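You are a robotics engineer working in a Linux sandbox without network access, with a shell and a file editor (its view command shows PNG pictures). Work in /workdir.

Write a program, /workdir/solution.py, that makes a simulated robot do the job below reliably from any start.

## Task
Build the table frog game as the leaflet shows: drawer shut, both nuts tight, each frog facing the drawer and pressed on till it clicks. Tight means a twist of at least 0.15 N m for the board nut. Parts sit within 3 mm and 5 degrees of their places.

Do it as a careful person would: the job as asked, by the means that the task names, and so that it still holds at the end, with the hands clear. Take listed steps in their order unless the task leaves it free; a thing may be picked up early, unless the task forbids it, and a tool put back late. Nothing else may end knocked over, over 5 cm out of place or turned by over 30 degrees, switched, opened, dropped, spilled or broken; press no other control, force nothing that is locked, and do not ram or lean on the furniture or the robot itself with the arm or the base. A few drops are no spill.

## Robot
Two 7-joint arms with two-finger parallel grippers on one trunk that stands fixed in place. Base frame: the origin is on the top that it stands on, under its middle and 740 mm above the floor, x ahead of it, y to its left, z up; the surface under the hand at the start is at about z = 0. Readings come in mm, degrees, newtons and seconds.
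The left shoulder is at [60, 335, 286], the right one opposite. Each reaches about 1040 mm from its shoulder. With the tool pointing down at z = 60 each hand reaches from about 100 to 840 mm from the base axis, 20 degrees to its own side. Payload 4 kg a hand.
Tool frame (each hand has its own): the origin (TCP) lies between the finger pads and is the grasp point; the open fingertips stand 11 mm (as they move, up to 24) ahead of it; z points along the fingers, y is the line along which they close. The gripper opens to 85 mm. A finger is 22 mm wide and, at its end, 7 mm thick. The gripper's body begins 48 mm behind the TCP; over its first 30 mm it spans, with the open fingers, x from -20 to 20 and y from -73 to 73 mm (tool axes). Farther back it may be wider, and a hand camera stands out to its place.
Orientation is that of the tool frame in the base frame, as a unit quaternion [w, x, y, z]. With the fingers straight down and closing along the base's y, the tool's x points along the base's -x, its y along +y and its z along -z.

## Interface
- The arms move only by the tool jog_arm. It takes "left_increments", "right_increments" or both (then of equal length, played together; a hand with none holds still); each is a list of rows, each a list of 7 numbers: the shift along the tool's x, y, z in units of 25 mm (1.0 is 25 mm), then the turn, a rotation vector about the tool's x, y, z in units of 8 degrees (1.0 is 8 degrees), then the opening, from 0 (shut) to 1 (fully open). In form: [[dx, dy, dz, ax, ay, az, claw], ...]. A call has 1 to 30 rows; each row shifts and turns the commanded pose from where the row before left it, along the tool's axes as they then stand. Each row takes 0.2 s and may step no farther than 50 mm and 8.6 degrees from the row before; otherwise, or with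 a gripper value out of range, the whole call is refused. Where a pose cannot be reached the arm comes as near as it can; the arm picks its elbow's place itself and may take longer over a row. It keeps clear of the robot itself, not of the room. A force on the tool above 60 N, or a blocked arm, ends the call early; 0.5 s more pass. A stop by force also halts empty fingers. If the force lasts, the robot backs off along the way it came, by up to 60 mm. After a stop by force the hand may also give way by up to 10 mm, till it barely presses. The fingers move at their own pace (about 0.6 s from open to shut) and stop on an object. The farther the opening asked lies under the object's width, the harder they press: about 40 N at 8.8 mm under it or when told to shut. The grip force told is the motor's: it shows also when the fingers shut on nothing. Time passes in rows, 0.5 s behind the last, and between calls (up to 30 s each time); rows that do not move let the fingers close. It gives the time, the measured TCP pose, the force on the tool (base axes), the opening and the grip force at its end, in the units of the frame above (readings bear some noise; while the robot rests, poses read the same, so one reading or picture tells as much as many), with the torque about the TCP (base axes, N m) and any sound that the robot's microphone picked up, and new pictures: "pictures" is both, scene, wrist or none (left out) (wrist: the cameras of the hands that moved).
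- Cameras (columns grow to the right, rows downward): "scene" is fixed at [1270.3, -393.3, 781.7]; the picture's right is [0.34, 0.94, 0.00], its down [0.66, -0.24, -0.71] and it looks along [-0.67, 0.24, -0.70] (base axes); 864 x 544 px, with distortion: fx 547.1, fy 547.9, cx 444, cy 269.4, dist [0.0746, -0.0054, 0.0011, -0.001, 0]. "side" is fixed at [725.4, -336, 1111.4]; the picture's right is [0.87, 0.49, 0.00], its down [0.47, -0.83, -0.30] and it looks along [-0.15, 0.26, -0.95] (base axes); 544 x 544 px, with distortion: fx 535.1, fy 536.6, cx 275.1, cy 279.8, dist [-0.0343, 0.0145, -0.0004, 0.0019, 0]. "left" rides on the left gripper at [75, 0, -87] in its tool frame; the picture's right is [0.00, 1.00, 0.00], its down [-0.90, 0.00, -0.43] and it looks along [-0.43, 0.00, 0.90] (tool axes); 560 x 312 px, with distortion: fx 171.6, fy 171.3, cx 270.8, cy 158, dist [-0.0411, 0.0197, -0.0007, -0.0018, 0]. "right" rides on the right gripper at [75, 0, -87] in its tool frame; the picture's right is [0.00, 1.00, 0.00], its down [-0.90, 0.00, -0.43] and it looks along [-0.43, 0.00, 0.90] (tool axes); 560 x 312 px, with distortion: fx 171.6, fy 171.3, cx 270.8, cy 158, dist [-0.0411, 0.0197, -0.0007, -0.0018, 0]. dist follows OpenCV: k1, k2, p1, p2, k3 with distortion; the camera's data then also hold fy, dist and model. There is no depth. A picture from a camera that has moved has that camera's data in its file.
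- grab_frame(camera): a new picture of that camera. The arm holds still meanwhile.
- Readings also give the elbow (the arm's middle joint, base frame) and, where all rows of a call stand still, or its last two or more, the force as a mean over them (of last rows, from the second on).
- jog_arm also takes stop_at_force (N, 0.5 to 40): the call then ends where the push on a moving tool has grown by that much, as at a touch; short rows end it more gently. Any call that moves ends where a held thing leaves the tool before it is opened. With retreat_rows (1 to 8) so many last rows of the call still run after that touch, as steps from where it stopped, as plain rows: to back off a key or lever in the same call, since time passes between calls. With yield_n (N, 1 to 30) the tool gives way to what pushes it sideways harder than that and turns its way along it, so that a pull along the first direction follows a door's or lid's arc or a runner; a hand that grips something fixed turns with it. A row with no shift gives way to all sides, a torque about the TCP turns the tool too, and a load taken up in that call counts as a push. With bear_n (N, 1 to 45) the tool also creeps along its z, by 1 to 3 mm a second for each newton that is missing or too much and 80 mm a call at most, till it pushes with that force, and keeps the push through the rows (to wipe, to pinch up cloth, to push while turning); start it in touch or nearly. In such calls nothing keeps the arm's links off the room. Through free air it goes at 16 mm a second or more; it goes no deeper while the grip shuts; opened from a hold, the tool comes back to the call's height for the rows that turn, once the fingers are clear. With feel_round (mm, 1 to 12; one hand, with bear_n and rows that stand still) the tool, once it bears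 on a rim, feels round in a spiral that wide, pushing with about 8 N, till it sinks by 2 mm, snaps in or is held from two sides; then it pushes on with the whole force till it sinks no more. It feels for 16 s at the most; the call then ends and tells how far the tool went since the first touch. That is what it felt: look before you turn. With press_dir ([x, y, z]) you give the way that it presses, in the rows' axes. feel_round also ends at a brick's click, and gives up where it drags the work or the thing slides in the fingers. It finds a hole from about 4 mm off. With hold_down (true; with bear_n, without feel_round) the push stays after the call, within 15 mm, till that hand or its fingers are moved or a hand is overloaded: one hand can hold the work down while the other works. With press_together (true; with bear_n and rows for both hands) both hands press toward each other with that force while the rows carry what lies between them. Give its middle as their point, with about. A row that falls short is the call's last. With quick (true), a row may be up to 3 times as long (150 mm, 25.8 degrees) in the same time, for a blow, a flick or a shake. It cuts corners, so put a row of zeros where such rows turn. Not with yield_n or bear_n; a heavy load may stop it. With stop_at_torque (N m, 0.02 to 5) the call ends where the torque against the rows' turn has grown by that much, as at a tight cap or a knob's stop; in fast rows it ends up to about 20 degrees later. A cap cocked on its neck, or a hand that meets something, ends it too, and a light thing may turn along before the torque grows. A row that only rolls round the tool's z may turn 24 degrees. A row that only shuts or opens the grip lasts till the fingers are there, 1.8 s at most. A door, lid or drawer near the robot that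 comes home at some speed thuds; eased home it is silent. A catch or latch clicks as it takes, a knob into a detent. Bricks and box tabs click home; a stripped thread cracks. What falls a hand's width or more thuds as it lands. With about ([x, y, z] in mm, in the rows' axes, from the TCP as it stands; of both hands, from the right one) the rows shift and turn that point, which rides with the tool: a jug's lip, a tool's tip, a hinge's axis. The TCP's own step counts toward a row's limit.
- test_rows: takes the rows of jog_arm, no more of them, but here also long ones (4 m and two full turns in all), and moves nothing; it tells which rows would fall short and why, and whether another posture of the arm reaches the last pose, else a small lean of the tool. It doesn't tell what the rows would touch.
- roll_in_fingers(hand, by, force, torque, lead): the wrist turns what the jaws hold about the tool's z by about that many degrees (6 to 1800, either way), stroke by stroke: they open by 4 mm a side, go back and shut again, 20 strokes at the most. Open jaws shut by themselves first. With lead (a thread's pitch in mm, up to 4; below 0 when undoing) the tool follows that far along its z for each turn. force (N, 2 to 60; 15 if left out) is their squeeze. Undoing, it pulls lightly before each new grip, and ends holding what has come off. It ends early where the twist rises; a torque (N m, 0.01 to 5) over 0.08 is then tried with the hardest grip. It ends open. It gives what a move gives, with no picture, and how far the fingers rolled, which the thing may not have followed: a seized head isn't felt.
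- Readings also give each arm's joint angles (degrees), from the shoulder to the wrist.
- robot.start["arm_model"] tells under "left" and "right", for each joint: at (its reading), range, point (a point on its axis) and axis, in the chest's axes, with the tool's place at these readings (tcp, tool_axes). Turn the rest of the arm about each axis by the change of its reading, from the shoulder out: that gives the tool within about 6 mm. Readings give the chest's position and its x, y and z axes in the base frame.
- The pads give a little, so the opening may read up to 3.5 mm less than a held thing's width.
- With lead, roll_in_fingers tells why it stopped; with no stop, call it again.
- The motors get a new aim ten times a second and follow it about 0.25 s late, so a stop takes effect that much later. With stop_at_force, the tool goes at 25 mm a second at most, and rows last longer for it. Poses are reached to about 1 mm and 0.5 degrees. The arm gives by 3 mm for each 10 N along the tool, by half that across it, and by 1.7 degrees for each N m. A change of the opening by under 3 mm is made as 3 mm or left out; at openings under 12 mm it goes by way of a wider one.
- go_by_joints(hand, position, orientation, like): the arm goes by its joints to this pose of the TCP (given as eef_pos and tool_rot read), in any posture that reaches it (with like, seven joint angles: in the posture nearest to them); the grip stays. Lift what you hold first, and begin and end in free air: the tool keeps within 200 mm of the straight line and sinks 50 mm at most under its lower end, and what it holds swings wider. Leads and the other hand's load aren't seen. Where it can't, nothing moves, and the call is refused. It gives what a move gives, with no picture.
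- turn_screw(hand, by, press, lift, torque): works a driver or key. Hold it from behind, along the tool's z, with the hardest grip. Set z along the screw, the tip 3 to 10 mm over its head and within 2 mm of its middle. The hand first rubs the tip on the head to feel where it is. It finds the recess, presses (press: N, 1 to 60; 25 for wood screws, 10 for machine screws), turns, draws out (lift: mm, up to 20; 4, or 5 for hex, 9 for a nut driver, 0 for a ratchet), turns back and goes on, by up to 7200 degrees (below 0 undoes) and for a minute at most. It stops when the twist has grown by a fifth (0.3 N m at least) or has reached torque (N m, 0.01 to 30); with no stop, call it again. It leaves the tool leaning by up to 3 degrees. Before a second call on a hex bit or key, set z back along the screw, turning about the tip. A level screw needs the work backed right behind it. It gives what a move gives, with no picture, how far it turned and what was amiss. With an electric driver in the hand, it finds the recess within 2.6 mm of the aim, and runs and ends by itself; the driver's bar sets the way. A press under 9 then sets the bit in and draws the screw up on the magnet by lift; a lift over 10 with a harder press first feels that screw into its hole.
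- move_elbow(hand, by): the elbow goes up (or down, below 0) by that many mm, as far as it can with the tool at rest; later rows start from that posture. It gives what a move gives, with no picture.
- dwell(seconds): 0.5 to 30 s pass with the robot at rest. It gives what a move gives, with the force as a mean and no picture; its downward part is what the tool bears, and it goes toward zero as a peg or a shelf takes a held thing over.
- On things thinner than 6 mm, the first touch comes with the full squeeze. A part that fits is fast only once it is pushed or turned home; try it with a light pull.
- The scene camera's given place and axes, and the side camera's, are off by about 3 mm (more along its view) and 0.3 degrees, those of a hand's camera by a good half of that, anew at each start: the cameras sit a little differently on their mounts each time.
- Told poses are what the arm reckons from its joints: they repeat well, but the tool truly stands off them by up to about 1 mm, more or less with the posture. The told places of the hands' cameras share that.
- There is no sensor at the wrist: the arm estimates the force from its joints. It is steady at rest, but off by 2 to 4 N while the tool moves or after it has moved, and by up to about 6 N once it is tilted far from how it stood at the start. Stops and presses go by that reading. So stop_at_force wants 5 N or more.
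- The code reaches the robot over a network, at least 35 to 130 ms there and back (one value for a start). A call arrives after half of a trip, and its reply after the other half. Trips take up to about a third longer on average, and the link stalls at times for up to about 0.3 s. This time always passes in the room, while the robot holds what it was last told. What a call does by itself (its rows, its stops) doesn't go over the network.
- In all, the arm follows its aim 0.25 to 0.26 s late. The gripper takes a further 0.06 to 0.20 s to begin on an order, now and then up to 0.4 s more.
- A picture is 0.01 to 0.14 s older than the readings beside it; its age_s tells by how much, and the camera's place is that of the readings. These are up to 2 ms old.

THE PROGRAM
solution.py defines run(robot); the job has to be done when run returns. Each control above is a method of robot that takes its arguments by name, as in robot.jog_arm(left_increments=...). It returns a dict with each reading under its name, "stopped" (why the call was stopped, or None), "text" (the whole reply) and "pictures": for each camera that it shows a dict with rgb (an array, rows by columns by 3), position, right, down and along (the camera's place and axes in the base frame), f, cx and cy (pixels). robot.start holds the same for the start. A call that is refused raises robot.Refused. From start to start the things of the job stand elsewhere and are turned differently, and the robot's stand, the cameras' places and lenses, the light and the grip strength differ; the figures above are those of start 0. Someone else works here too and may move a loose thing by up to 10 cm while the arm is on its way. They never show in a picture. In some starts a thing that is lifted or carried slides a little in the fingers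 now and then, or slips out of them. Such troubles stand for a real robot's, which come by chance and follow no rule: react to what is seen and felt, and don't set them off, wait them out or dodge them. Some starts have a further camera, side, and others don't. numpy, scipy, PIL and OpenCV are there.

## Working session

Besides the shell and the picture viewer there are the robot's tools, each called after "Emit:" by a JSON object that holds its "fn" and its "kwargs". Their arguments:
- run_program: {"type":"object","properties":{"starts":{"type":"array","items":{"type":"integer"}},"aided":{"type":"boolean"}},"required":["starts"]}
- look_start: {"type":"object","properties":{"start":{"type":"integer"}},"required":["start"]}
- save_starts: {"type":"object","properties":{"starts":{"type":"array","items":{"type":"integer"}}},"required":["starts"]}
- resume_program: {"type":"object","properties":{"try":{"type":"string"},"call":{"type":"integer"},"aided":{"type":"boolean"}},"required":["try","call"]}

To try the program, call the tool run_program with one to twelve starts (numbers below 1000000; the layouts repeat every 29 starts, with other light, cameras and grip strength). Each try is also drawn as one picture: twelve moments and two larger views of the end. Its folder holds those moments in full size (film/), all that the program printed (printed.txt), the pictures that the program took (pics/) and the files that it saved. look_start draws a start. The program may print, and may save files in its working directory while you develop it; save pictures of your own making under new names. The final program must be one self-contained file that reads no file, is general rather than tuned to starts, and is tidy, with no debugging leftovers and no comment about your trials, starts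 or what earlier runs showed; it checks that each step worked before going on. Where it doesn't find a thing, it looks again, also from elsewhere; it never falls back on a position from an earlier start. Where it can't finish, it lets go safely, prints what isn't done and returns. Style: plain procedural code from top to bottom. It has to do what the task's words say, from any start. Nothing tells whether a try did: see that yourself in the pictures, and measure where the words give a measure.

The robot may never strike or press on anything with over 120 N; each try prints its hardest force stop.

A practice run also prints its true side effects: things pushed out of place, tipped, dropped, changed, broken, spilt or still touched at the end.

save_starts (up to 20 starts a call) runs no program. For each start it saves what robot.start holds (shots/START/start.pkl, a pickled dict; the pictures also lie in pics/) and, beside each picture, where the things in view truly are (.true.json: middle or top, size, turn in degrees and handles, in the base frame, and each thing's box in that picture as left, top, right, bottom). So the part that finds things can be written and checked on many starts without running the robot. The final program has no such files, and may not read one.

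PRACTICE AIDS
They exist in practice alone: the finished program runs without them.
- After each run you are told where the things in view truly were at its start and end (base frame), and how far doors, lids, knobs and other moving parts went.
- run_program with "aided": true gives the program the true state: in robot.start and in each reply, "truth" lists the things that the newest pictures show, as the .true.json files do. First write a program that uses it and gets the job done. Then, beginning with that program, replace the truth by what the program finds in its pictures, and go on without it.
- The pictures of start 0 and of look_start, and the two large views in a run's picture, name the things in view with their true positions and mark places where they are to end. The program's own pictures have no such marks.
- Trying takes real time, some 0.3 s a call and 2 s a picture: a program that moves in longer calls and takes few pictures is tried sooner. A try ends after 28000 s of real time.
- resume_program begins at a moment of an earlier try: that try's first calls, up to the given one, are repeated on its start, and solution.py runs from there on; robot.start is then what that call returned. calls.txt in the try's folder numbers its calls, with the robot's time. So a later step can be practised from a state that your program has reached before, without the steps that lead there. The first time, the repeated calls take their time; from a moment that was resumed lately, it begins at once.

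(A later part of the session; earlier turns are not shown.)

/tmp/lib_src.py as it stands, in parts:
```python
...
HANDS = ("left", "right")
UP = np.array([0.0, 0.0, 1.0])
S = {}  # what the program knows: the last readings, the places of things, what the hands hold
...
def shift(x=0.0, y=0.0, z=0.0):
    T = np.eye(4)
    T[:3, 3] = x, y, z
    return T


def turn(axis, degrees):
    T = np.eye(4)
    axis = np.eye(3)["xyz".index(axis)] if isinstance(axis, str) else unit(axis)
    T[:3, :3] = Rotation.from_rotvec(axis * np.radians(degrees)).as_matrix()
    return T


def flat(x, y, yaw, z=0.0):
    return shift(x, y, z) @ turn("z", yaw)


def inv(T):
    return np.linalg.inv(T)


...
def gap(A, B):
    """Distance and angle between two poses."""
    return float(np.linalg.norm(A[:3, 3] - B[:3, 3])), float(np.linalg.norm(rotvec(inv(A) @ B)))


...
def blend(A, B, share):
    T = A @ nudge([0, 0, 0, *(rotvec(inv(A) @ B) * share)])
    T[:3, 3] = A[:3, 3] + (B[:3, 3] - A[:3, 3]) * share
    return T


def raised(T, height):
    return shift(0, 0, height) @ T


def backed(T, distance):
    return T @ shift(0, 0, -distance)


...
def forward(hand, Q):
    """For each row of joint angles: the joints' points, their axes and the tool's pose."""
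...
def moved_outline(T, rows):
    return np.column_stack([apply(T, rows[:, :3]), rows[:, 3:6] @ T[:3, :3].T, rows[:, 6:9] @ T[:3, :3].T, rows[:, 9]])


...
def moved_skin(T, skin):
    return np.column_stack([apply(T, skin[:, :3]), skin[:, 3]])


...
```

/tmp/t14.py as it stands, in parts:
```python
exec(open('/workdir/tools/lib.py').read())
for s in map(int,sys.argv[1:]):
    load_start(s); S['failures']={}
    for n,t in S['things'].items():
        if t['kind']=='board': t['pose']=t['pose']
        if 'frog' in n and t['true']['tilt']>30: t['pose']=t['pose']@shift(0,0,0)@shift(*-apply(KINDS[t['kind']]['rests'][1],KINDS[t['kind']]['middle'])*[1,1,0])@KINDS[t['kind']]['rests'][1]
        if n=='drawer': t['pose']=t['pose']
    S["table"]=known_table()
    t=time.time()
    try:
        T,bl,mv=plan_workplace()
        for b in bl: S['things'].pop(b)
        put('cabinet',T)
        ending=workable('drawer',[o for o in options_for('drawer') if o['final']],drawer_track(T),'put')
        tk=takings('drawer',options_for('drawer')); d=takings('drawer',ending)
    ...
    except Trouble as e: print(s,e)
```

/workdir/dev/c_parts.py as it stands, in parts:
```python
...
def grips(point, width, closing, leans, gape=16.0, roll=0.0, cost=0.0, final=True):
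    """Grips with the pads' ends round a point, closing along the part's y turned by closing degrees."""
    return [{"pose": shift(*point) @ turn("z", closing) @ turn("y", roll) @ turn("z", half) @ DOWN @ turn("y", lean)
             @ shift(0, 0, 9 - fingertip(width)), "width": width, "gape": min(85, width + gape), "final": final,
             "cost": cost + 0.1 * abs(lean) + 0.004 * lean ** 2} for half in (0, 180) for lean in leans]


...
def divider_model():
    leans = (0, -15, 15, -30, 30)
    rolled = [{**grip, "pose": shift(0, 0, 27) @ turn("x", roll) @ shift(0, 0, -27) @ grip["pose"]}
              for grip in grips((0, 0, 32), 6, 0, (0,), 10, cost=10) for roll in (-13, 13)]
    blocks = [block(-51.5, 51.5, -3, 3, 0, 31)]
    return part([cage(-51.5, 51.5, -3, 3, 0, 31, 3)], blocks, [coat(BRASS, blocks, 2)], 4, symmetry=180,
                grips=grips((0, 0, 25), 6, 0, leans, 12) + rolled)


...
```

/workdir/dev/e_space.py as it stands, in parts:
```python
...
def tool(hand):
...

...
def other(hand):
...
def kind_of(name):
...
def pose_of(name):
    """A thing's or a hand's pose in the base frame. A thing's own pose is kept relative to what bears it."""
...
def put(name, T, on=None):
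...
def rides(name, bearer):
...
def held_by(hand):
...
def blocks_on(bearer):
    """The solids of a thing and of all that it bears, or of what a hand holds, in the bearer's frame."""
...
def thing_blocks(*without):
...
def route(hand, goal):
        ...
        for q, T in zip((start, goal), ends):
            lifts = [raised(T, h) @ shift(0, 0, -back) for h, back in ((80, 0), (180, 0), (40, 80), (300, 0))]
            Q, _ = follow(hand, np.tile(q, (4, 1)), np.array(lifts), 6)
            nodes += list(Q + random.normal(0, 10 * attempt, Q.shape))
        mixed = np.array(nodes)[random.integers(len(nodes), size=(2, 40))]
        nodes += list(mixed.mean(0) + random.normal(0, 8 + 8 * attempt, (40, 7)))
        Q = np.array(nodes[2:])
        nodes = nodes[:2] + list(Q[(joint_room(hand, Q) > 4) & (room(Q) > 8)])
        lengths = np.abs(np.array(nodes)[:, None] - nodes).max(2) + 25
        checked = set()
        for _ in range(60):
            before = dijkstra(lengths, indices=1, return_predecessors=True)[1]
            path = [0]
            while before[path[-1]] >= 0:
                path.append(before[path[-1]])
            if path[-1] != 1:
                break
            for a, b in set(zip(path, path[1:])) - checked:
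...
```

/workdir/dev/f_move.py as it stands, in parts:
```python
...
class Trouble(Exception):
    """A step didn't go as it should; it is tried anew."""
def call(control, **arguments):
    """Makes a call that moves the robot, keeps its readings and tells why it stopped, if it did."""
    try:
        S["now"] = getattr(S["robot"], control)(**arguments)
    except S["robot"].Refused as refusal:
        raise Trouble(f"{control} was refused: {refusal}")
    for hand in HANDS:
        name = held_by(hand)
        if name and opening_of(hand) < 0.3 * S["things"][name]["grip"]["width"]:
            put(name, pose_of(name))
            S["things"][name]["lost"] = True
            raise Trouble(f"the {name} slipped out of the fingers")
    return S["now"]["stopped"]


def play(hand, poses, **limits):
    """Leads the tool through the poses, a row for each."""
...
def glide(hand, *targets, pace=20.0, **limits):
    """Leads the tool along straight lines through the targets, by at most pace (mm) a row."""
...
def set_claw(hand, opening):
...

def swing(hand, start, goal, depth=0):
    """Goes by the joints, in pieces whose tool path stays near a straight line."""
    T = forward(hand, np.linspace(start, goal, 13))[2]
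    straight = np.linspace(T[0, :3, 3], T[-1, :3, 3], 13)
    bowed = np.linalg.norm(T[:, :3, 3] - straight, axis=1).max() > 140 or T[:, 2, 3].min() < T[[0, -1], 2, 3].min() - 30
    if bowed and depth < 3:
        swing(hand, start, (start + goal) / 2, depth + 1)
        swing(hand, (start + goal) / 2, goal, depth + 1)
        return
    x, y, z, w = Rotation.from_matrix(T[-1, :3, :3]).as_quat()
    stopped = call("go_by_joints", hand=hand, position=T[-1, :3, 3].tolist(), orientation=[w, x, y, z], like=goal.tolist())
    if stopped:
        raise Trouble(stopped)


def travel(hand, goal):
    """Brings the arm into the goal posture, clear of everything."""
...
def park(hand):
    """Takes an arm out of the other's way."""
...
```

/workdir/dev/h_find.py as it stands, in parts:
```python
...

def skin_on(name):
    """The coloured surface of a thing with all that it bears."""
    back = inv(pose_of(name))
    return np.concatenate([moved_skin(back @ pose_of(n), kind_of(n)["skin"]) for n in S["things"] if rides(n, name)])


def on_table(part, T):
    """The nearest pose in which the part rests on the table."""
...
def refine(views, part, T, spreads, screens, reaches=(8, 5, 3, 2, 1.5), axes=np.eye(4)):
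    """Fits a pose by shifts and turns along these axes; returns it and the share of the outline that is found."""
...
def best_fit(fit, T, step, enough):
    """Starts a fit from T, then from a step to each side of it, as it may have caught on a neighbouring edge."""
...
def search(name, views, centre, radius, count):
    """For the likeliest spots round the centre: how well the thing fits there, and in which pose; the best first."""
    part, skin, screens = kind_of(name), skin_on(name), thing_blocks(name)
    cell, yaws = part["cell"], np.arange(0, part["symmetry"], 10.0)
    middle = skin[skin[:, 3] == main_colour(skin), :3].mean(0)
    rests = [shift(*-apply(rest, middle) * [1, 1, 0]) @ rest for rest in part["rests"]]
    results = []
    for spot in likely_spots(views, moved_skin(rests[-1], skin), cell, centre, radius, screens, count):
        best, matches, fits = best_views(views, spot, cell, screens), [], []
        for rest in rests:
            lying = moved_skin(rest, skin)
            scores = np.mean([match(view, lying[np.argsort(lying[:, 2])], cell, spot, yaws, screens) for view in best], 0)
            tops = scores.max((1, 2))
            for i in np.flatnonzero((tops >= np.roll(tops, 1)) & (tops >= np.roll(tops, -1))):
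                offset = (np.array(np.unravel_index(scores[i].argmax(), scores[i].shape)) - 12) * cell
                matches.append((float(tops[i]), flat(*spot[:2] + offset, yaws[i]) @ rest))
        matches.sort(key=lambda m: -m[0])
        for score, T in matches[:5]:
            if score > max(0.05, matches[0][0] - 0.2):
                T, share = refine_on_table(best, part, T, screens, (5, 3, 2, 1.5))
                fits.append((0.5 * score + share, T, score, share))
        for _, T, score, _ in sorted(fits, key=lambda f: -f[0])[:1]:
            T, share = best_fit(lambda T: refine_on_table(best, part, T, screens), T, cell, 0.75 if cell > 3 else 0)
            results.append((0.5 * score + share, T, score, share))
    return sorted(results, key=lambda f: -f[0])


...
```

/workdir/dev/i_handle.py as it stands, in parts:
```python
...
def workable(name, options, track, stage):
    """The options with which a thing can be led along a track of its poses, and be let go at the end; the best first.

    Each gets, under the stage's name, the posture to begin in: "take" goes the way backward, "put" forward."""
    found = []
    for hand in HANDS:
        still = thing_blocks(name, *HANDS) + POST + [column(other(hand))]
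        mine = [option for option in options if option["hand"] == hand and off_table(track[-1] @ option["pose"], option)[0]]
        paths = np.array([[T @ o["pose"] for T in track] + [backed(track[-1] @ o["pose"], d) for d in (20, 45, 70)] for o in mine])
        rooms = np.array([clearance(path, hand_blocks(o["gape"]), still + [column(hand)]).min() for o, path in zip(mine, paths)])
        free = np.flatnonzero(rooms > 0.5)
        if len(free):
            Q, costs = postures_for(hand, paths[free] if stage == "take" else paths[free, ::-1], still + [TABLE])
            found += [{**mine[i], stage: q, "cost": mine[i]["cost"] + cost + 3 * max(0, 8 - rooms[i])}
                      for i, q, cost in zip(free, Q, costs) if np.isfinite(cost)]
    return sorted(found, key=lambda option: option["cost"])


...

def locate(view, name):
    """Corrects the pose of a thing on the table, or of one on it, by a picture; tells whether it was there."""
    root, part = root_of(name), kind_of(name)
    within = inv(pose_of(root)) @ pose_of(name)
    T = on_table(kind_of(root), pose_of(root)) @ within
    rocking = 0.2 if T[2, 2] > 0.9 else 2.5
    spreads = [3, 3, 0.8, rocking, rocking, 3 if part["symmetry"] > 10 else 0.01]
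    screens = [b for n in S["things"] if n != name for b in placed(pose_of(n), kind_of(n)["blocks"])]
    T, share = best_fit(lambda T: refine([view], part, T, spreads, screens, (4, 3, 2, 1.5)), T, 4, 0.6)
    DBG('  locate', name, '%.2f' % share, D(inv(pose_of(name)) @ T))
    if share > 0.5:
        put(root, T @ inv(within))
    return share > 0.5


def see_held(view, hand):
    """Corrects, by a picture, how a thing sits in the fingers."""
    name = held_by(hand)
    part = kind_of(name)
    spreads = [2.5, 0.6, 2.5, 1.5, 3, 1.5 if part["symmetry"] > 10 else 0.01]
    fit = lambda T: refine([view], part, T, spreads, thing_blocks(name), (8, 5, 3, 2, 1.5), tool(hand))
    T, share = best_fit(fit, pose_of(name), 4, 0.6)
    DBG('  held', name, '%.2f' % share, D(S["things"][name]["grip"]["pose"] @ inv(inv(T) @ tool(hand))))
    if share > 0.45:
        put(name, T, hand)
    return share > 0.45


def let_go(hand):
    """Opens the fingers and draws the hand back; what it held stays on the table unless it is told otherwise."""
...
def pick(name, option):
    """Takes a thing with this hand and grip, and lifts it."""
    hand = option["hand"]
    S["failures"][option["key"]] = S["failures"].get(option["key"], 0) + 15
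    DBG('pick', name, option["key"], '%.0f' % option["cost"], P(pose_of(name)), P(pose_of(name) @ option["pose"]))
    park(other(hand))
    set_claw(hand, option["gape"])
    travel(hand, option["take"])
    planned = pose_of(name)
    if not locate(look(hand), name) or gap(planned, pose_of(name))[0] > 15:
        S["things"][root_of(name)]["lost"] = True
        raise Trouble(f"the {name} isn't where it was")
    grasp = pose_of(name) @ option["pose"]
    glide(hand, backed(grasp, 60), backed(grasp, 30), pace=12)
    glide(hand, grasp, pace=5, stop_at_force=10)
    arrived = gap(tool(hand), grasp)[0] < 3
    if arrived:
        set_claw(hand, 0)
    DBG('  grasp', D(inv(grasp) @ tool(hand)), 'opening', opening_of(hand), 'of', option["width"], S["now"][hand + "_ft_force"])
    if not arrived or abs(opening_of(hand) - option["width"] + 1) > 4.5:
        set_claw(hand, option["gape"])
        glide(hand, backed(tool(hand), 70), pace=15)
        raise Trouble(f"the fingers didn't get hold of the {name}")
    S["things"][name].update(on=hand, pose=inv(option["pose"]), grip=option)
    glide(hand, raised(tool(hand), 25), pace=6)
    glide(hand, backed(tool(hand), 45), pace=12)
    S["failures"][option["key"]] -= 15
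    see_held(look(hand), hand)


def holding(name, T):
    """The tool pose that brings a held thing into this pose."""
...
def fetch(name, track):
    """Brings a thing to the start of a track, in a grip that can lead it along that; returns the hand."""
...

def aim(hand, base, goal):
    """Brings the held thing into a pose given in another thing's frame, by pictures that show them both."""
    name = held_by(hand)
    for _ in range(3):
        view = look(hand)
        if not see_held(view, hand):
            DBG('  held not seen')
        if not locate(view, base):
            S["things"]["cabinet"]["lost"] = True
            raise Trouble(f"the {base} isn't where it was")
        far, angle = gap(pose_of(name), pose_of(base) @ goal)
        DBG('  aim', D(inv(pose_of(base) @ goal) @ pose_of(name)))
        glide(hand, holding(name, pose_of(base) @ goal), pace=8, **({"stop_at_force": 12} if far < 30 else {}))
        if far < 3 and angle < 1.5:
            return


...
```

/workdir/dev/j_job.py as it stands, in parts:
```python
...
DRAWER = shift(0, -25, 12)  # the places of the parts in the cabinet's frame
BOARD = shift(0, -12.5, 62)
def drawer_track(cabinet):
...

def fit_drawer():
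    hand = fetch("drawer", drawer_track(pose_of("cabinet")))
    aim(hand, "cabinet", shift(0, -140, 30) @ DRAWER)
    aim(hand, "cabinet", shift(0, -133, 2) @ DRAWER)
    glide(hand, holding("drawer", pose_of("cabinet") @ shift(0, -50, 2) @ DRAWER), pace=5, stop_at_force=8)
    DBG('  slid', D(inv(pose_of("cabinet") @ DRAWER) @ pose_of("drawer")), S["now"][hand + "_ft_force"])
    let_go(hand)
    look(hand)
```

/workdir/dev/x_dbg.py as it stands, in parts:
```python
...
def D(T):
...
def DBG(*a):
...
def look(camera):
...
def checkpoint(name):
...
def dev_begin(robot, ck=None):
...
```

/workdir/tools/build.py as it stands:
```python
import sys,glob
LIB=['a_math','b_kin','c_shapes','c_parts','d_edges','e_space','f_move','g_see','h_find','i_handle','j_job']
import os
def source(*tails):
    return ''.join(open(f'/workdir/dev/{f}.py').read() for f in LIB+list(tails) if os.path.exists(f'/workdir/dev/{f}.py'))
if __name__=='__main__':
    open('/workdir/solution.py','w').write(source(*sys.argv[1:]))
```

View /workdir/start0/pics/000_scene.png

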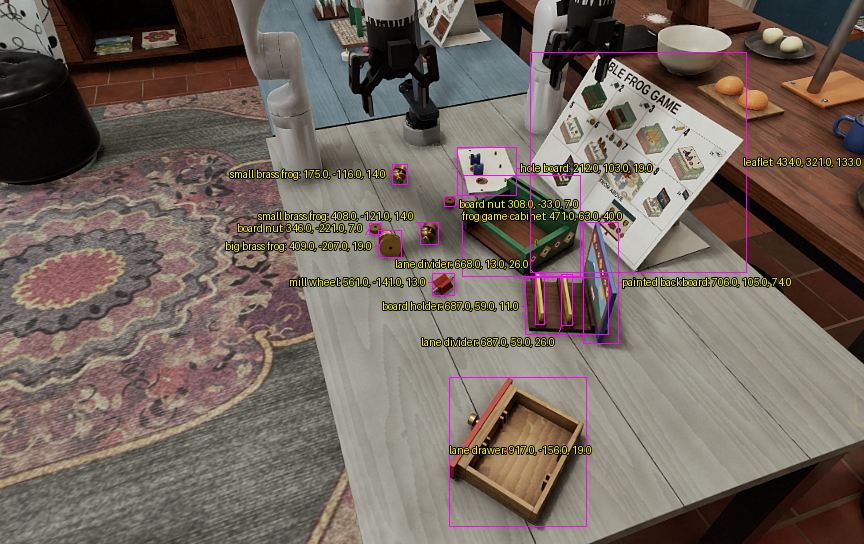

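```bash
cd /workdir; tail -45 runs/011_start20/log.txt | cut -c1-260; ls pics
```

```text
 107.0 c36   mount left [0.29 -0.98 0.55 | -0.05 0.15 0.11] [415.6 -16.0 -0.5 | yaw 13.6 tilt 0.0] 0.90
 107.0 c36   far wheel 0.92 0.65 0.60 [109.3 -78.7 0.2 | yaw 113.2 tilt 0.0]
 118.4 c41   near wheel 1.11 0.81 0.70 [108.4 -75.4 -0.0 | yaw 114.2 tilt 0.0]
 118.4 c41   far big frog 1.08 0.73 0.72 [210.3 -158.5 24.2 | yaw -40.1 tilt 78.2]
 142.1 c47   near big frog 1.04 0.73 0.68 [209.5 -160.8 24.9 | yaw -38.6 tilt 77.8]
 142.1 c47   far small frog 1 0.92 0.74 0.55 [98.9 -154.1 18.1 | yaw 170.3 tilt 78.2]
 167.8 c53   near small frog 1 1.13 0.77 0.74 [126.5 -270.8 18.0 | yaw -61.6 tilt 78.3]
 167.8 c53   far small frog 2 1.14 0.78 0.75 [98.8 -154.2 18.0 | yaw 170.8 tilt 78.2]
 167.8 c53   near small frog 2 1.12 0.78 0.73 [98.8 -154.3 18.0 | yaw 172.7 tilt 78.1]
 167.8 c53   far nut 1 1.25 0.59 0.95 [5.8 -152.1 0.1 | yaw -0.0 tilt 0.0]
 180.7 c57   near nut 1 1.35 0.75 0.97 [5.7 -152.1 -0.2 | yaw 0.0 tilt 0.0]
 180.7 c57   far nut 2 1.08 0.66 0.75 [167.3 217.3 -0.1 | yaw 0.0 tilt 0.0]
 202.5 c64   near nut 2 1.34 0.79 0.95 [167.5 213.7 -0.1 | yaw -0.0 tilt 0.0]
 202.5 c64 == checkpoint survey cpu 16 pics 26
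 202.5 c64 workplace [415.6 -16.0 0.0 | yaw 13.6 tilt 0.0] stay [] 0
 202.5 c64 == checkpoint cabinet cpu 16 pics 26
 202.5 c64 fetch drawer 22 0 []
 202.5 c64 stopover drawer [450.0 -240.0 0.0 | yaw -166.4 tilt 0.0]
 202.5 c64 pick drawer ('drawer', 'right', 95) 43 [898.5 -70.5 -1.0 | yaw -103.3 tilt 0.0] [872.3 -143.1 34.6 | yaw -13.3 tilt 35.0]
 211.8 c68   locate drawer 0.89 [1.91 -3.39 -1.14 | -0.04 -0.20 0.29]
 216.4 c71   grasp [-0.20 -0.74 -0.44 | 0.17 -0.28 -0.03] opening 6.8 of 6.6 [0.7, 1.4, -0.7]
 219.8 c74   held drawer 0.93 [-0.11 0.71 -0.02 | 0.31 -0.41 0.00]
 225.9 c77   held drawer 0.83 [0.14 0.62 0.18 | 0.37 -0.81 -0.14]
 227.6 c79     <jog_arm> {'stop_at_force': 7} stopped in row 6 (right hand): the force on the tool changed by as much as was asked; the commanded pose now lies on the row's line, as far along as the tool got
 229.8 c79   set down drawer [-0.57 -0.07 2.06 | 0.23 0.28 -0.11] [0.9, 1.7, -0.9]
 232.4 c82   locate drawer 0.92 [-0.29 0.61 0.02 | 0.10 -0.13 0.28]
 232.4 c82 fetch drawer 22 20 ['27', '29', '42']
 232.4 c82 pick drawer ('drawer', 'right', 7) 27 [451.0 -240.3 0.0 | yaw -166.2 tilt 0.2] [465.9 -191.7 37.7 | yaw -166.2 tilt 0.2]
 238.8 c86   locate drawer 0.93 [1.36 0.84 0.01 | -0.02 0.03 0.03]
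 243.6 c89   grasp [0.42 0.40 -0.29 | -0.06 -0.21 -0.34] opening 29.2 of 28.7 [1.0, 0.5, -1.7]
 246.7 c92   held drawer 0.90 [-0.51 0.19 0.27 | 0.03 -0.36 -0.25]
 255.8 c95   held drawer 0.88 [-0.68 0.04 0.33 | -0.18 -0.28 -0.22]
 255.8 c95   locate cabinet 0.94 [-2.43 -0.37 0.55 | 0.00 0.02 0.04]
 255.8 c95   aim [1.31 -0.64 39.20 | -0.29 -0.27 -0.30]
 257.6 c97   held drawer 0.95 [-0.66 0.04 0.39 | -0.16 -0.27 -0.28]
 257.6 c97   locate cabinet 0.98 [-0.42 -0.05 -0.11 | 0.01 -0.02 0.31]
 257.6 c97   aim [-0.87 0.39 -0.22 | 0.08 -0.16 -0.08]
 258.5 c99   held drawer 0.93 [-0.64 0.05 0.40 | -0.14 -0.29 -0.29]
 258.5 c99   locate cabinet 1.00 [0.18 -0.07 -0.04 | -0.00 0.00 0.03]
 258.5 c99   aim [0.45 -6.99 27.99 | 0.10 -0.19 -0.12]
 260.4 c101   held drawer 0.82 [-0.78 0.04 0.48 | -0.19 -0.06 -0.14]
 260.4 c101   locate cabinet 0.90 [0.31 -0.14 0.29 | 0.02 0.05 -0.40]
 260.4 c101   aim [0.47 0.13 -0.20 | -0.37 0.50 0.30]
 265.4 c103   slid [-0.56 -50.21 2.44 | -0.35 -0.31 0.18] [2.7, -0.3, -3.2]
 268.0 c106 == checkpoint drawer cpu 19 pics 37
```

```bash
cd /workdir && python3 tools/vw.py 11_20 2 1.5 all 97 99 101 106; tail -5 runs/011_start20/calls.txt | cut -c1-300
```

```text
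102 261.4 s jog_arm
103 265.4 s jog_arm
104 266.4 s jog_arm
105 268.0 s jog_arm
106 268.1 s grab_frame
```

View /workdir/v/m.png

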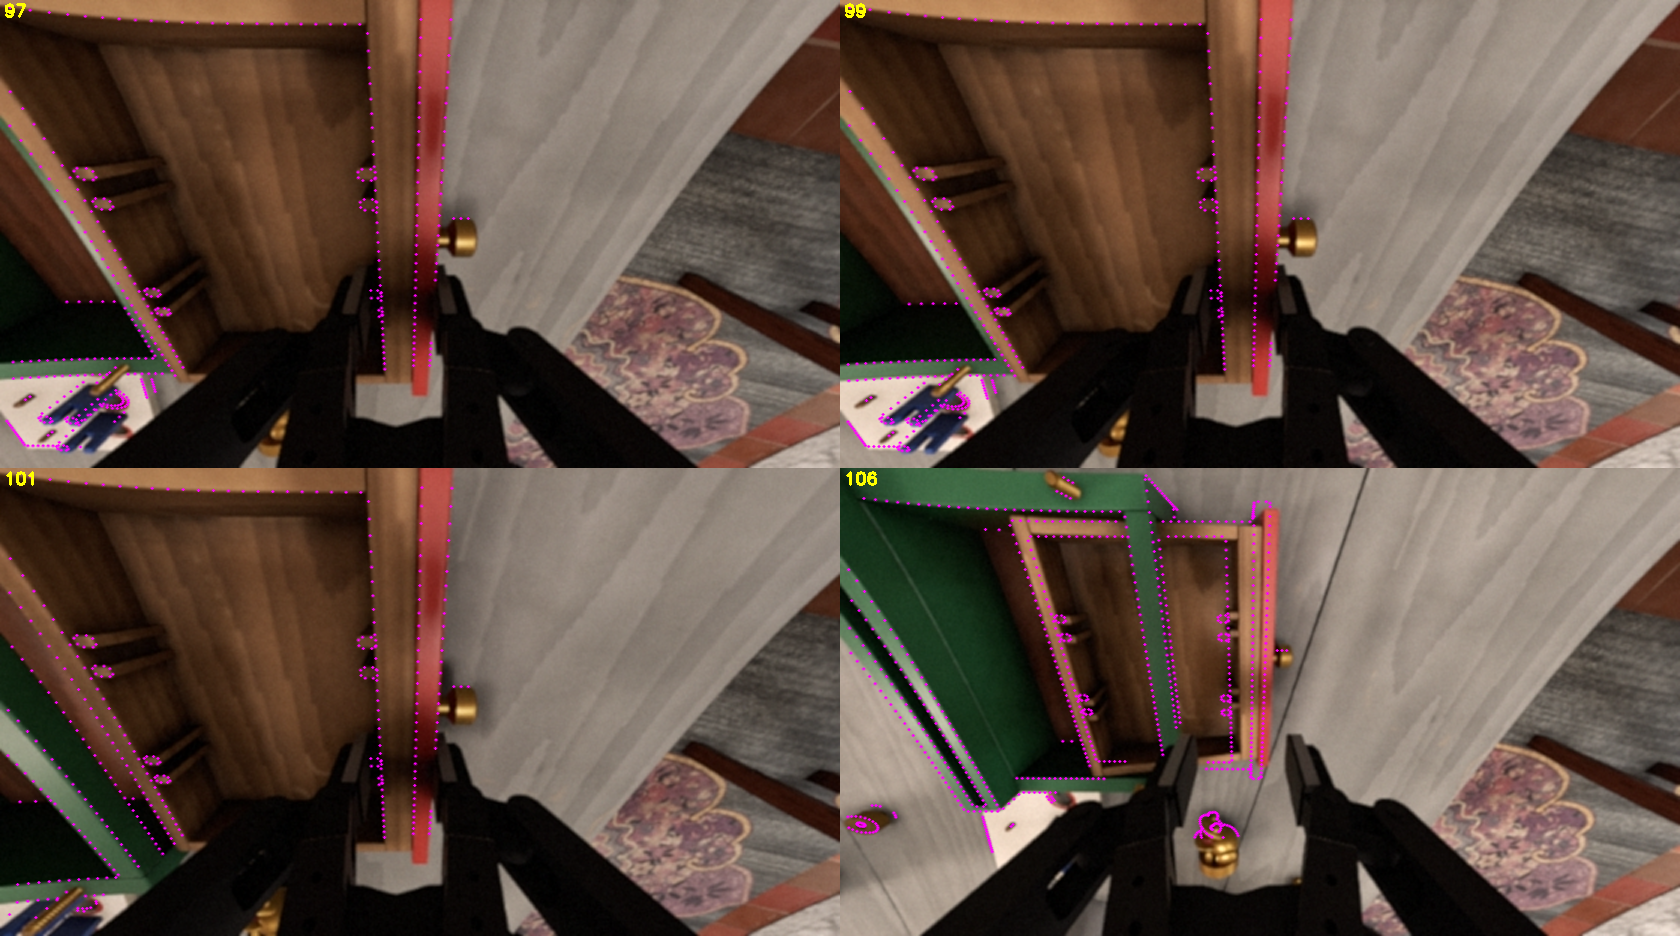

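```bash
cd /workdir && python3 - <<'EOF'
import re
def sub(path, old, new, count=1):
    s=open(path).read(); assert s.count(old)>=1, (path, old); open(path,'w').write(s.replace(old,new,count))

# --- moving: refusals, routes that stay low
sub('dev/f_move.py','''    except S["robot"].Refused as refusal:
        raise Trouble(f"{control} was refused: {refusal}")''','''    except S["robot"].Refused as refusal:
        return f"refused: {refusal}"''')
sub('dev/f_move.py','''like=goal.tolist())
    if stopped:''','''like=goal.tolist())
    if stopped and stopped.startswith("refused"):
        stopped = glide(hand, *T[1:], pace=30)
    if stopped:''')
sub('dev/f_move.py','''def swing(hand''','''def bear(hand, way, force, rows=2, **limits):
    """Lets the tool creep along a way (base frame) until it pushes with this force."""
    return play(hand, [tool(hand)] * rows, bear_n=force, press_dir=(way @ tool(hand)[:3, :3]).tolist(), **limits)


def swing(hand''')
sub('dev/e_space.py','''        lengths = np.abs(np.array(nodes)[:, None] - nodes).max(2) + 25
''','''        places = forward(hand, nodes)[2][:, :3, 3] * [1, 1, 2]
        lengths = np.abs(np.array(nodes)[:, None] - nodes).max(2) + 0.15 * np.linalg.norm(places[:, None] - places, axis=2) + 25
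''')

# --- a thing with all that it bears
sub('dev/h_find.py','''def skin_on(name):
    """The coloured surface of a thing with all that it bears."""
    back = inv(pose_of(name))
    return np.concatenate([moved_skin(back @ pose_of(n), kind_of(n)["skin"]) for n in S["things"] if rides(n, name)])
''','''def shape_of(name):
    """The model of a thing together with all that it bears."""
    parts = [(inv(pose_of(name)) @ pose_of(n), kind_of(n)) for n in S["things"] if rides(n, name)]
    return {**kind_of(name), "blocks": blocks_on(name), "skin": np.concatenate([moved_skin(T, p["skin"]) for T, p in parts]),
            "outline": np.concatenate([moved_outline(T, p["outline"]) for T, p in parts])}
''')
sub('dev/h_find.py','''    part, skin, screens = kind_of(name), skin_on(name), thing_blocks(name)
    cell, yaws = part["cell"], np.arange(0, part["symmetry"], 10.0)''','''    part, screens = shape_of(name), thing_blocks(name)
    cell, skin, yaws = part["cell"], part["skin"], np.arange(0, part["symmetry"], 10.0)''')

s=open('dev/i_handle.py').read()
a=s.index('def locate(view, name):'); b=s.index('def see_held(')
s=s[:a]+'''def locate(view, name, slack=3.0):
    """Corrects the pose of a thing, after that of what bears it, by a picture; tells whether it was there."""
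    part, on = shape_of(name), S["things"][name]["on"]
    if on and not locate(view, on, slack):
        return False
    T = pose_of(name)
    if on:
        spreads, axes = np.array([0.6, 0.6, 0.4, 1, 0.4, 0.4]) * slack, T
    else:
        rocking = 0.2 if T[2, 2] > 0.9 else 2.5
        spreads, axes = np.array([slack, slack, 0.3 * slack, rocking, rocking, slack]), np.eye(4)
        T = on_table(part, T) if slack > 1 else T
    spreads[5] *= 1 if part["symmetry"] > 10 else 0.01
    T, share = best_fit(lambda T: refine([view], part, T, spreads, thing_blocks(name), (4, 3, 2, 1.5), axes), T, 4, 0.6)
    DBG('  locate', name, '%.2f' % share, D(inv(pose_of(name)) @ T))
    if share > 0.5:
        put(name, T, on)
    return share > 0.5


'''+s[b:]
a=s.index('def aim(hand')
s=s[:a]+'''def look_at_work(hand, base, slack):
    """Corrects, by one picture, the poses of what a hand holds and of the thing that it is to go into."""
    view = look(hand)
    see_held(view, hand)
    return locate(view, base, slack)


def aim(hand, base, goal, slack=3.0):
    """Brings the held thing into a pose given in another thing's frame, by pictures that show them both."""
    name = held_by(hand)
    for _ in range(4):
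        if not look_at_work(hand, base, slack):
            S["things"]["cabinet"]["lost"] = True
            raise Trouble(f"the {base} isn't where it was")
        far, angle = gap(pose_of(name), pose_of(base) @ goal)
        DBG('  aim', D(inv(pose_of(base) @ goal) @ pose_of(name)))
        glide(hand, holding(name, pose_of(base) @ goal), pace=10, stop_at_force=12)
        if far < 2 and angle < 1:
            return
        slack = 1.0


def insert(hand, base, goal, depth, way=-UP):
    """Leads the held thing along a way, by depth, into its goal; where it catches, it feels for the opening.

    The goal and the way are given in the base's frame."""
    name = held_by(hand)
    before = shift(*-(depth + 4) * way) @ goal

    def left():
        return (goal - inv(pose_of(base)) @ pose_of(name))[:3, 3] @ way

    def slide():
        along = pose_of(base)[:3, :3] @ way
        glide(hand, shift(*(left() + 1) * along) @ tool(hand), pace=4, stop_at_force=7)
        DBG('  slid', D(inv(pose_of(base) @ goal) @ pose_of(name)), S["now"][hand + "_ft_force"])

    for feel in (2, 3, 4):
        aim(hand, base, before)
        slide()
        if left() > depth - 2.5:
            bear(hand, pose_of(base)[:3, :3] @ way, 9, feel_round=feel)
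            DBG('  felt', D(inv(pose_of(base) @ goal) @ pose_of(name)), S["now"][hand + "_ft_force"])
        if 2 < left() < depth - 2:
            slide()
        look_at_work(hand, base, 1.0)
        DBG('  inserted', D(inv(pose_of(base) @ goal) @ pose_of(name)), S["now"][hand + "_ft_force"])
        if left() < 2.5:
            return
        glide(hand, shift(*pose_of(base)[:3, :3] @ way * (left() - depth - 8)) @ tool(hand), pace=6)
    raise Trouble(f"the {name} doesn't go into the {base}")
'''
open('dev/i_handle.py','w').write(s)

# divider 2: approach rolled away from the backboard, roll back before closing
sub('dev/c_parts.py','''    rolled = [{**grip, "pose": shift(0, 0, 27) @ turn("x", roll) @ shift(0, 0, -27) @ grip["pose"]}
              for grip in grips((0, 0, 32), 6, 0, (0,), 10, cost=10) for roll in (-13, 13)]''',
'''    rolled = [{**grip, "slant": inv(grip["pose"]) @ shift(0, 0, 26) @ turn("x", roll) @ shift(0, 0, -26) @ grip["pose"]}
              for grip in grips((0, 0, 30), 6, 0, (0, -15, 15), 10, cost=10) for roll in (-14, 14)]''')
sub('dev/c_parts.py','''"gape": min(85, width + gape), "final": final,''','''"gape": min(85, width + gape), "final": final, "slant": np.eye(4),''')
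sub('dev/i_handle.py','''        paths = np.array([[T @ o["pose"] for T in track] + [backed(track[-1] @ o["pose"], d) for d in (20, 45, 70)] for o in mine])
''','''        poses = [o["pose"] @ o["slant"] if stage == "take" else o["pose"] for o in mine]
        paths = np.array([[T @ pose for T in track] + [backed(track[-1] @ pose, d) for d in (20, 45, 70)] for pose in poses])
''')
sub('dev/i_handle.py','''    grasp = pose_of(name) @ option["pose"]
''','''    grasp = pose_of(name) @ option["pose"] @ option["slant"]
''')
sub('dev/i_handle.py','''    if arrived:
        set_claw(hand, 0)
''','''    if arrived:
        glide(hand, blend(grasp, pose_of(name) @ option["pose"], 0.65), pace=2)
        set_claw(hand, 0)
''')

s=open('dev/j_job.py').read()
a=s.index('def fit_drawer():')
s=s[:a]+'''def fit_drawer():
    hand = fetch("drawer", drawer_track(pose_of("cabinet")))
    aim(hand, "cabinet", shift(0, -140, 15) @ DRAWER)
    insert(hand, "cabinet", shift(0, -45, 1) @ DRAWER, 81, np.array([0.0, 1.0, 0.0]))
    let_go(hand)
    put("drawer", pose_of("cabinet") @ shift(0, -45, 0) @ DRAWER, "cabinet")


def shut_drawer():
    """Pushes on the drawer's knob with the shut fingers."""
    pushes = [{**grip, "hand": hand} for hand in HANDS for grip in grips((0, -88, 17), 0, 90, (0, -15, 15, -30, 30), 0)]
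    home = pose_of("cabinet") @ DRAWER
    options = workable("drawer", pushes, [home, pose_of("drawer") @ shift(0, -12)], "put")
    if not options:
        raise Trouble("no hand gets at the drawer's knob")
    hand, push = options[0]["hand"], options[0]["pose"]
    park(other(hand))
    set_claw(hand, 0)
    travel(hand, options[0]["put"])
    if not locate(look(hand), "drawer"):
        S["things"]["cabinet"]["lost"] = True
        raise Trouble("the drawer isn't where it was")
    start = pose_of("drawer") @ shift(0, -12) @ push
    glide(hand, backed(start, 30), start, pace=12)
    glide(hand, pose_of("cabinet") @ DRAWER @ shift(0, 4) @ push, pace=4, stop_at_force=8)
    DBG('  pushed', D(inv(pose_of("cabinet") @ DRAWER) @ tool(hand) @ inv(push)), S["now"][hand + "_ft_force"])
    put("drawer", pose_of("cabinet") @ DRAWER, "cabinet")
    glide(hand, shift(*-15 * home[:3, 1]) @ tool(hand), shift(*-15 * home[:3, 1]) @ raised(tool(hand), 110), pace=15)
    locate(look(hand), "drawer")
    DBG('  drawer at', D(inv(pose_of("cabinet") @ DRAWER) @ pose_of("drawer")))


def lower_in(name, base, goal, depth):
    """Fetches a part and lowers it into its place; returns the hand, which still holds it."""
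    hand = fetch(name, [raised(pose_of(base) @ goal, height) for height in (depth + 55, depth + 15, 0)])
    insert(hand, base, goal, depth)
    return hand


def leave(hand, base, goal):
    name = held_by(hand)
    let_go(hand)
    put(name, pose_of(base) @ goal, base)
    locate(look(hand), name)
    DBG('  left', name, D(inv(pose_of(base) @ goal) @ pose_of(name)))


def fit_part(name, base, goal, depth):
    leave(lower_in(name, base, goal, depth), base, goal)
'''
open('dev/j_job.py','w').write(s)
EOF
cat > dev/t5.py <<'EOF'


def attempt(label, step, *a):
    for _ in range(3):
        try:
            step(*a); checkpoint(label); return
        except Trouble as t:
            print('TROUBLE', label, t); DBG('TROUBLE', label, t)
    raise Trouble(label)


def run(robot):
    dev_begin(robot)
    try:
        attempt('survey', survey)
        attempt('cabinet', place_cabinet)
        attempt('drawer', fit_drawer)
        attempt('shut', shut_drawer)
        attempt('divider 1', fit_part, 'divider 1', 'drawer', flat(-26, 17, 90, 5), 29)
        attempt('divider 2', fit_part, 'divider 2', 'drawer', flat(26, 17, 90, 5), 29)
        attempt('board', fit_part, 'board', 'cabinet', BOARD, 14)
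    except Trouble as t: print('GAVE UP', t)
EOF
python3 tools/build.py x_dbg t5 && python3 -c "import solution" && python3 /tmp/t14.py 0 3 20
```

```text
   0.0 c0 workplace [425.0 -75.0 0.0 | yaw 165.0 tilt 0.0] move ['small frog 1'] 62
    0 3.4s 24 14 stop 69
   0.0 c0 workplace [175.0 -125.0 0.0 | yaw 15.0 tilt 0.0] move [] 62
    3 3.3s 11 8 stop 94
   0.0 c0 workplace [417.0 -17.0 0.0 | yaw 14.0 tilt 0.0] stay [] 0
    20 3.0s 22 10 stop 63
```

```bash
cd /workdir && python3 - <<'EOF'
s=open('dev/j_job.py').read()
s=s.replace('''pose_of("drawer") @ shift(0, -12)], "put")''','''pose_of("drawer") @ shift(0, -12)], "take")''').replace('''travel(hand, options[0]["put"])''','''travel(hand, options[0]["take"])''')
open('dev/j_job.py','w').write(s)
EOF
python3 tools/build.py x_dbg t5 && python3 -c "import solution"
```

```text
(no output)
```

Emit:
{"fn": "run_program", "kwargs": {"starts": [20,0,25,4]}}

```text
start 20: the program ran to its end; ended at 294 s after 117 calls; force stops 0; side effects: none; picture: runs/014_start20/film.png
truly, at the start (base frame, mm): frog game cabinet middle [417.0, -17.0, 40.0], turned 14.0 degrees; lane drawer middle [898.0, -73.0, 19.0], turned -103.0 degrees; lane divider middle [680.0, 4.0, 26.0], turned -27.0 degrees; lane divider middle [703.0, 48.0, 26.0], turned -27.0 degrees; painted backboard middle [726.0, 93.0, 74.0], turned -27.0 degrees; hole board middle [195.0, 42.0, 19.0], turned 0.0 degrees; mill wheel middle [109.0, -76.0, 13.0], turned -66.0 degrees; board nut middle [6.0, -153.0, 7.0], turned -72.0 degrees; board nut middle [169.0, 216.0, 7.0], turned 118.0 degrees; big brass frog middle [237.0, -151.0, 19.0], turned -39.0 degrees; small brass frog middle [148.0, -273.0, 14.0], turned -60.0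 degrees; small brass frog middle [85.0, -171.0, 14.0], turned 173.0 degrees; leaflet middle [435.0, 324.0, 133.0], turned -9.0 degrees; board holder middle [703.0, 48.0, 11.0], turned -27.0 degrees
truly, at the end (base frame, mm): frog game cabinet middle [417.0, -17.0, 40.0], turned 14.0 degrees; lane drawer middle [434.0, -88.0, 31.0], turned 14.0 degrees; lane divider middle [680.0, 4.0, 26.0], turned -27.0 degrees; lane divider middle [703.0, 48.0, 26.0], turned -27.0 degrees; painted backboard middle [726.0, 93.0, 74.0], turned -27.0 degrees; hole board middle [195.0, 42.0, 19.0], turned 0.0 degrees; mill wheel middle [109.0, -76.0, 13.0], turned -66.0 degrees; board nut middle [6.0, -153.0, 7.0], turned -72.0 degrees; board nut middle [169.0, 216.0, 7.0], turned 118.0 degrees; big brass frog middle [237.0, -151.0, 19.0], turned -39.0 degrees; small brass frog middle [148.0, -273.0, 14.0], turned -60.0 degrees; small brass frog middle [85.0, -171.0, 14.0], turned 173.0 degrees; board holder middle [703.0, 48.0, 11.0], turned -27.0 degrees; leaflet middle [435.0, 324.0, 133.0], turned -9.0 degrees
TROUBLE shut the drawer isn't where it was
TROUBLE shut the drawer isn't where it was
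TROUBLE shut the drawer isn't where it was
GAVE UP shut

start 0: the program ran to its end; ended at 379 s after 155 calls; force stops 0; side effects: none; picture: runs/014_start0/film.png
truly, at the start (base frame, mm): frog game cabinet middle [471.0, 63.0, 40.0], turned 19.0 degrees; lane drawer middle [917.0, -156.0, 19.0], turned -53.0 degrees; lane divider middle [668.0, 13.0, 26.0], turned -22.0 degrees; lane divider middle [687.0, 59.0, 26.0], turned -22.0 degrees; painted backboard middle [706.0, 105.0, 74.0], turned -22.0 degrees; hole board middle [212.0, 103.0, 19.0], turned -12.0 degrees; mill wheel middle [561.0, -141.0, 13.0], turned -63.0 degrees; board nut middle [308.0, -33.0, 7.0], turned 28.0 degrees; board nut middle [346.0, -221.0, 7.0], turned 62.0 degrees; big brass frog middle [409.0, -207.0, 19.0], turned 114.0 degrees; small brass frog middle [408.0, -121.0, 14.0], turned -92.0 degrees; small brass frog middle [175.0, -116.0, 14.0], turned -78.0 degrees; leaflet middle [434.0, 321.0, 133.0], turned 4.0 degrees; board holder middle [687.0, 59.0, 11.0], turned -22.0 degrees
truly, at the end (base frame, mm): frog game cabinet middle [426.0, -74.0, 40.0], turned 164.0 degrees; lane drawer middle [447.0, -4.0, 31.0], turned 164.0 degrees; lane divider middle [668.0, 13.0, 26.0], turned -22.0 degrees; lane divider middle [687.0, 59.0, 26.0], turned -22.0 degrees; painted backboard middle [706.0, 105.0, 74.0], turned -22.0 degrees; hole board middle [122.0, 98.0, 19.0], turned -13.0 degrees; mill wheel middle [561.0, -141.0, 13.0], turned -63.0 degrees; board nut middle [308.0, -33.0, 7.0], turned 28.0 degrees; board nut middle [346.0, -221.0, 7.0], turned 62.0 degrees; big brass frog middle [409.0, -207.0, 19.0], turned 114.0 degrees; small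 brass frog middle [230.0, -39.0, 22.0], turned -35.0 degrees; small brass frog middle [175.0, -116.0, 14.0], turned -78.0 degrees; leaflet middle [434.0, 321.0, 133.0], turned 4.0 degrees; board holder middle [687.0, 59.0, 11.0], turned -22.0 degrees
TROUBLE shut the drawer isn't where it was
TROUBLE shut the drawer isn't where it was
TROUBLE shut the drawer isn't where it was
GAVE UP shut

start 25: the program ran to its end; ended at 331 s after 139 calls; force stops 0; side effects: none; picture: runs/014_start25/film.png
truly, at the start (base frame, mm): frog game cabinet middle [514.0, 54.0, 40.0], turned -7.0 degrees; lane drawer middle [843.0, -201.0, 19.0], turned -176.0 degrees; lane divider middle [713.0, -5.0, 26.0], turned -10.0 degrees; lane divider middle [721.0, 44.0, 26.0], turned -10.0 degrees; painted backboard middle [730.0, 93.0, 74.0], turned -10.0 degrees; hole board middle [261.0, 59.0, 19.0], turned 98.0 degrees; mill wheel middle [518.0, -79.0, 13.0], turned -85.0 degrees; board nut middle [426.0, -225.0, 7.0], turned -8.0 degrees; board nut middle [254.0, -146.0, 7.0], turned 16.0 degrees; big brass frog middle [420.0, -102.0, 19.0], turned 165.0 degrees; small brass frog middle [243.0, -261.0, 14.0], turned -143.0 degrees; small brass frog middle [53.0, -113.0, 14.0], turned -125.0 degrees; leaflet middle [495.0, 288.0, 133.0], turned -1.0 degrees; board holder middle [721.0, 44.0, 11.0], turned -10.0 degrees
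truly, at the end (base frame, mm): frog game cabinet middle [376.0, -250.0, 40.0], turned 90.0 degrees; lane drawer middle [450.0, -250.0, 31.0], turned 91.0 degrees; lane divider middle [713.0, -5.0, 26.0], turned -10.0 degrees; lane divider middle [721.0, 44.0, 26.0], turned -10.0 degrees; painted backboard middle [730.0, 93.0, 74.0], turned -10.0 degrees; hole board middle [261.0, 59.0, 19.0], turned 98.0 degrees; mill wheel middle [518.0, -79.0, 13.0], turned -85.0 degrees; board nut middle [369.0, 120.0, 7.0], turned 75.0 degrees; board nut middle [254.0, -146.0, 7.0], turned 16.0 degrees; big brass frog middle [420.0, -102.0, 19.0], turned 165.0 degrees; small brass frog middle [243.0, -261.0, 14.0], turned -143.0 degrees; small brass frog middle [53.0, -113.0, 14.0], turned -125.0 degrees; board holder middle [721.0, 44.0, 11.0], turned -10.0 degrees; leaflet middle [495.0, 288.0, 133.0], turned -1.0 degrees
TROUBLE shut the drawer isn't where it was
TROUBLE shut the drawer isn't where it was
TROUBLE shut the drawer isn't where it was
GAVE UP shut

start 4: the program ran to its end; ended at 350 s after 146 calls; force stops 0; side effects: none; picture: runs/014_start4/film.png
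truly, at the start (base frame, mm): frog game cabinet middle [453.0, 19.0, 40.0], turned 5.0 degrees; lane drawer middle [904.0, -52.0, 19.0], turned -11.0 degrees; lane divider middle [700.0, -75.0, 26.0], turned 7.0 degrees; lane divider middle [694.0, -26.0, 26.0], turned 7.0 degrees; painted backboard middle [688.0, 24.0, 74.0], turned 7.0 degrees; hole board middle [228.0, 50.0, 19.0], turned 92.0 degrees; mill wheel middle [486.0, -122.0, 13.0], turned -118.0 degrees; board nut middle [192.0, 242.0, 7.0], turned 158.0 degrees; board nut middle [114.0, 53.0, 7.0], turned 120.0 degrees; big brass frog middle [139.0, -245.0, 19.0], turned -128.0 degrees; small brass frog middle [433.0, 154.0, 14.0], turned 35.0 degrees; small brass frog middle [234.0, -193.0, 14.0], turned 177.0 degrees; leaflet middle [523.0, 312.0, 133.0], turned 7.0 degrees; board holder middle [694.0, -26.0, 11.0], turned 7.0 degrees
truly, at the end (base frame, mm): frog game cabinet middle [453.0, 19.0, 40.0], turned 5.0 degrees; lane drawer middle [459.0, -54.0, 31.0], turned 5.0 degrees; lane divider middle [700.0, -75.0, 26.0], turned 7.0 degrees; lane divider middle [694.0, -26.0, 26.0], turned 7.0 degrees; painted backboard middle [688.0, 24.0, 74.0], turned 7.0 degrees; hole board middle [228.0, 50.0, 19.0], turned 92.0 degrees; mill wheel middle [291.0, -100.0, 13.0], turned -175.0 degrees; board nut middle [192.0, 242.0, 7.0], turned 158.0 degrees; board nut middle [114.0, 53.0, 7.0], turned 120.0 degrees; big brass frog middle [139.0, -245.0, 19.0], turned -128.0 degrees; small brass frog middle [433.0, 154.0, 14.0], turned 35.0 degrees; small brass frog middle [234.0, -193.0, 14.0], turned 177.0 degrees; board holder middle [694.0, -26.0, 11.0], turned 7.0 degrees; leaflet middle [523.0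, 312.0, 133.0], turned 7.0 degrees
TROUBLE shut the drawer isn't where it was
TROUBLE shut the drawer isn't where it was
TROUBLE shut the drawer isn't where it was
GAVE UP shut
```

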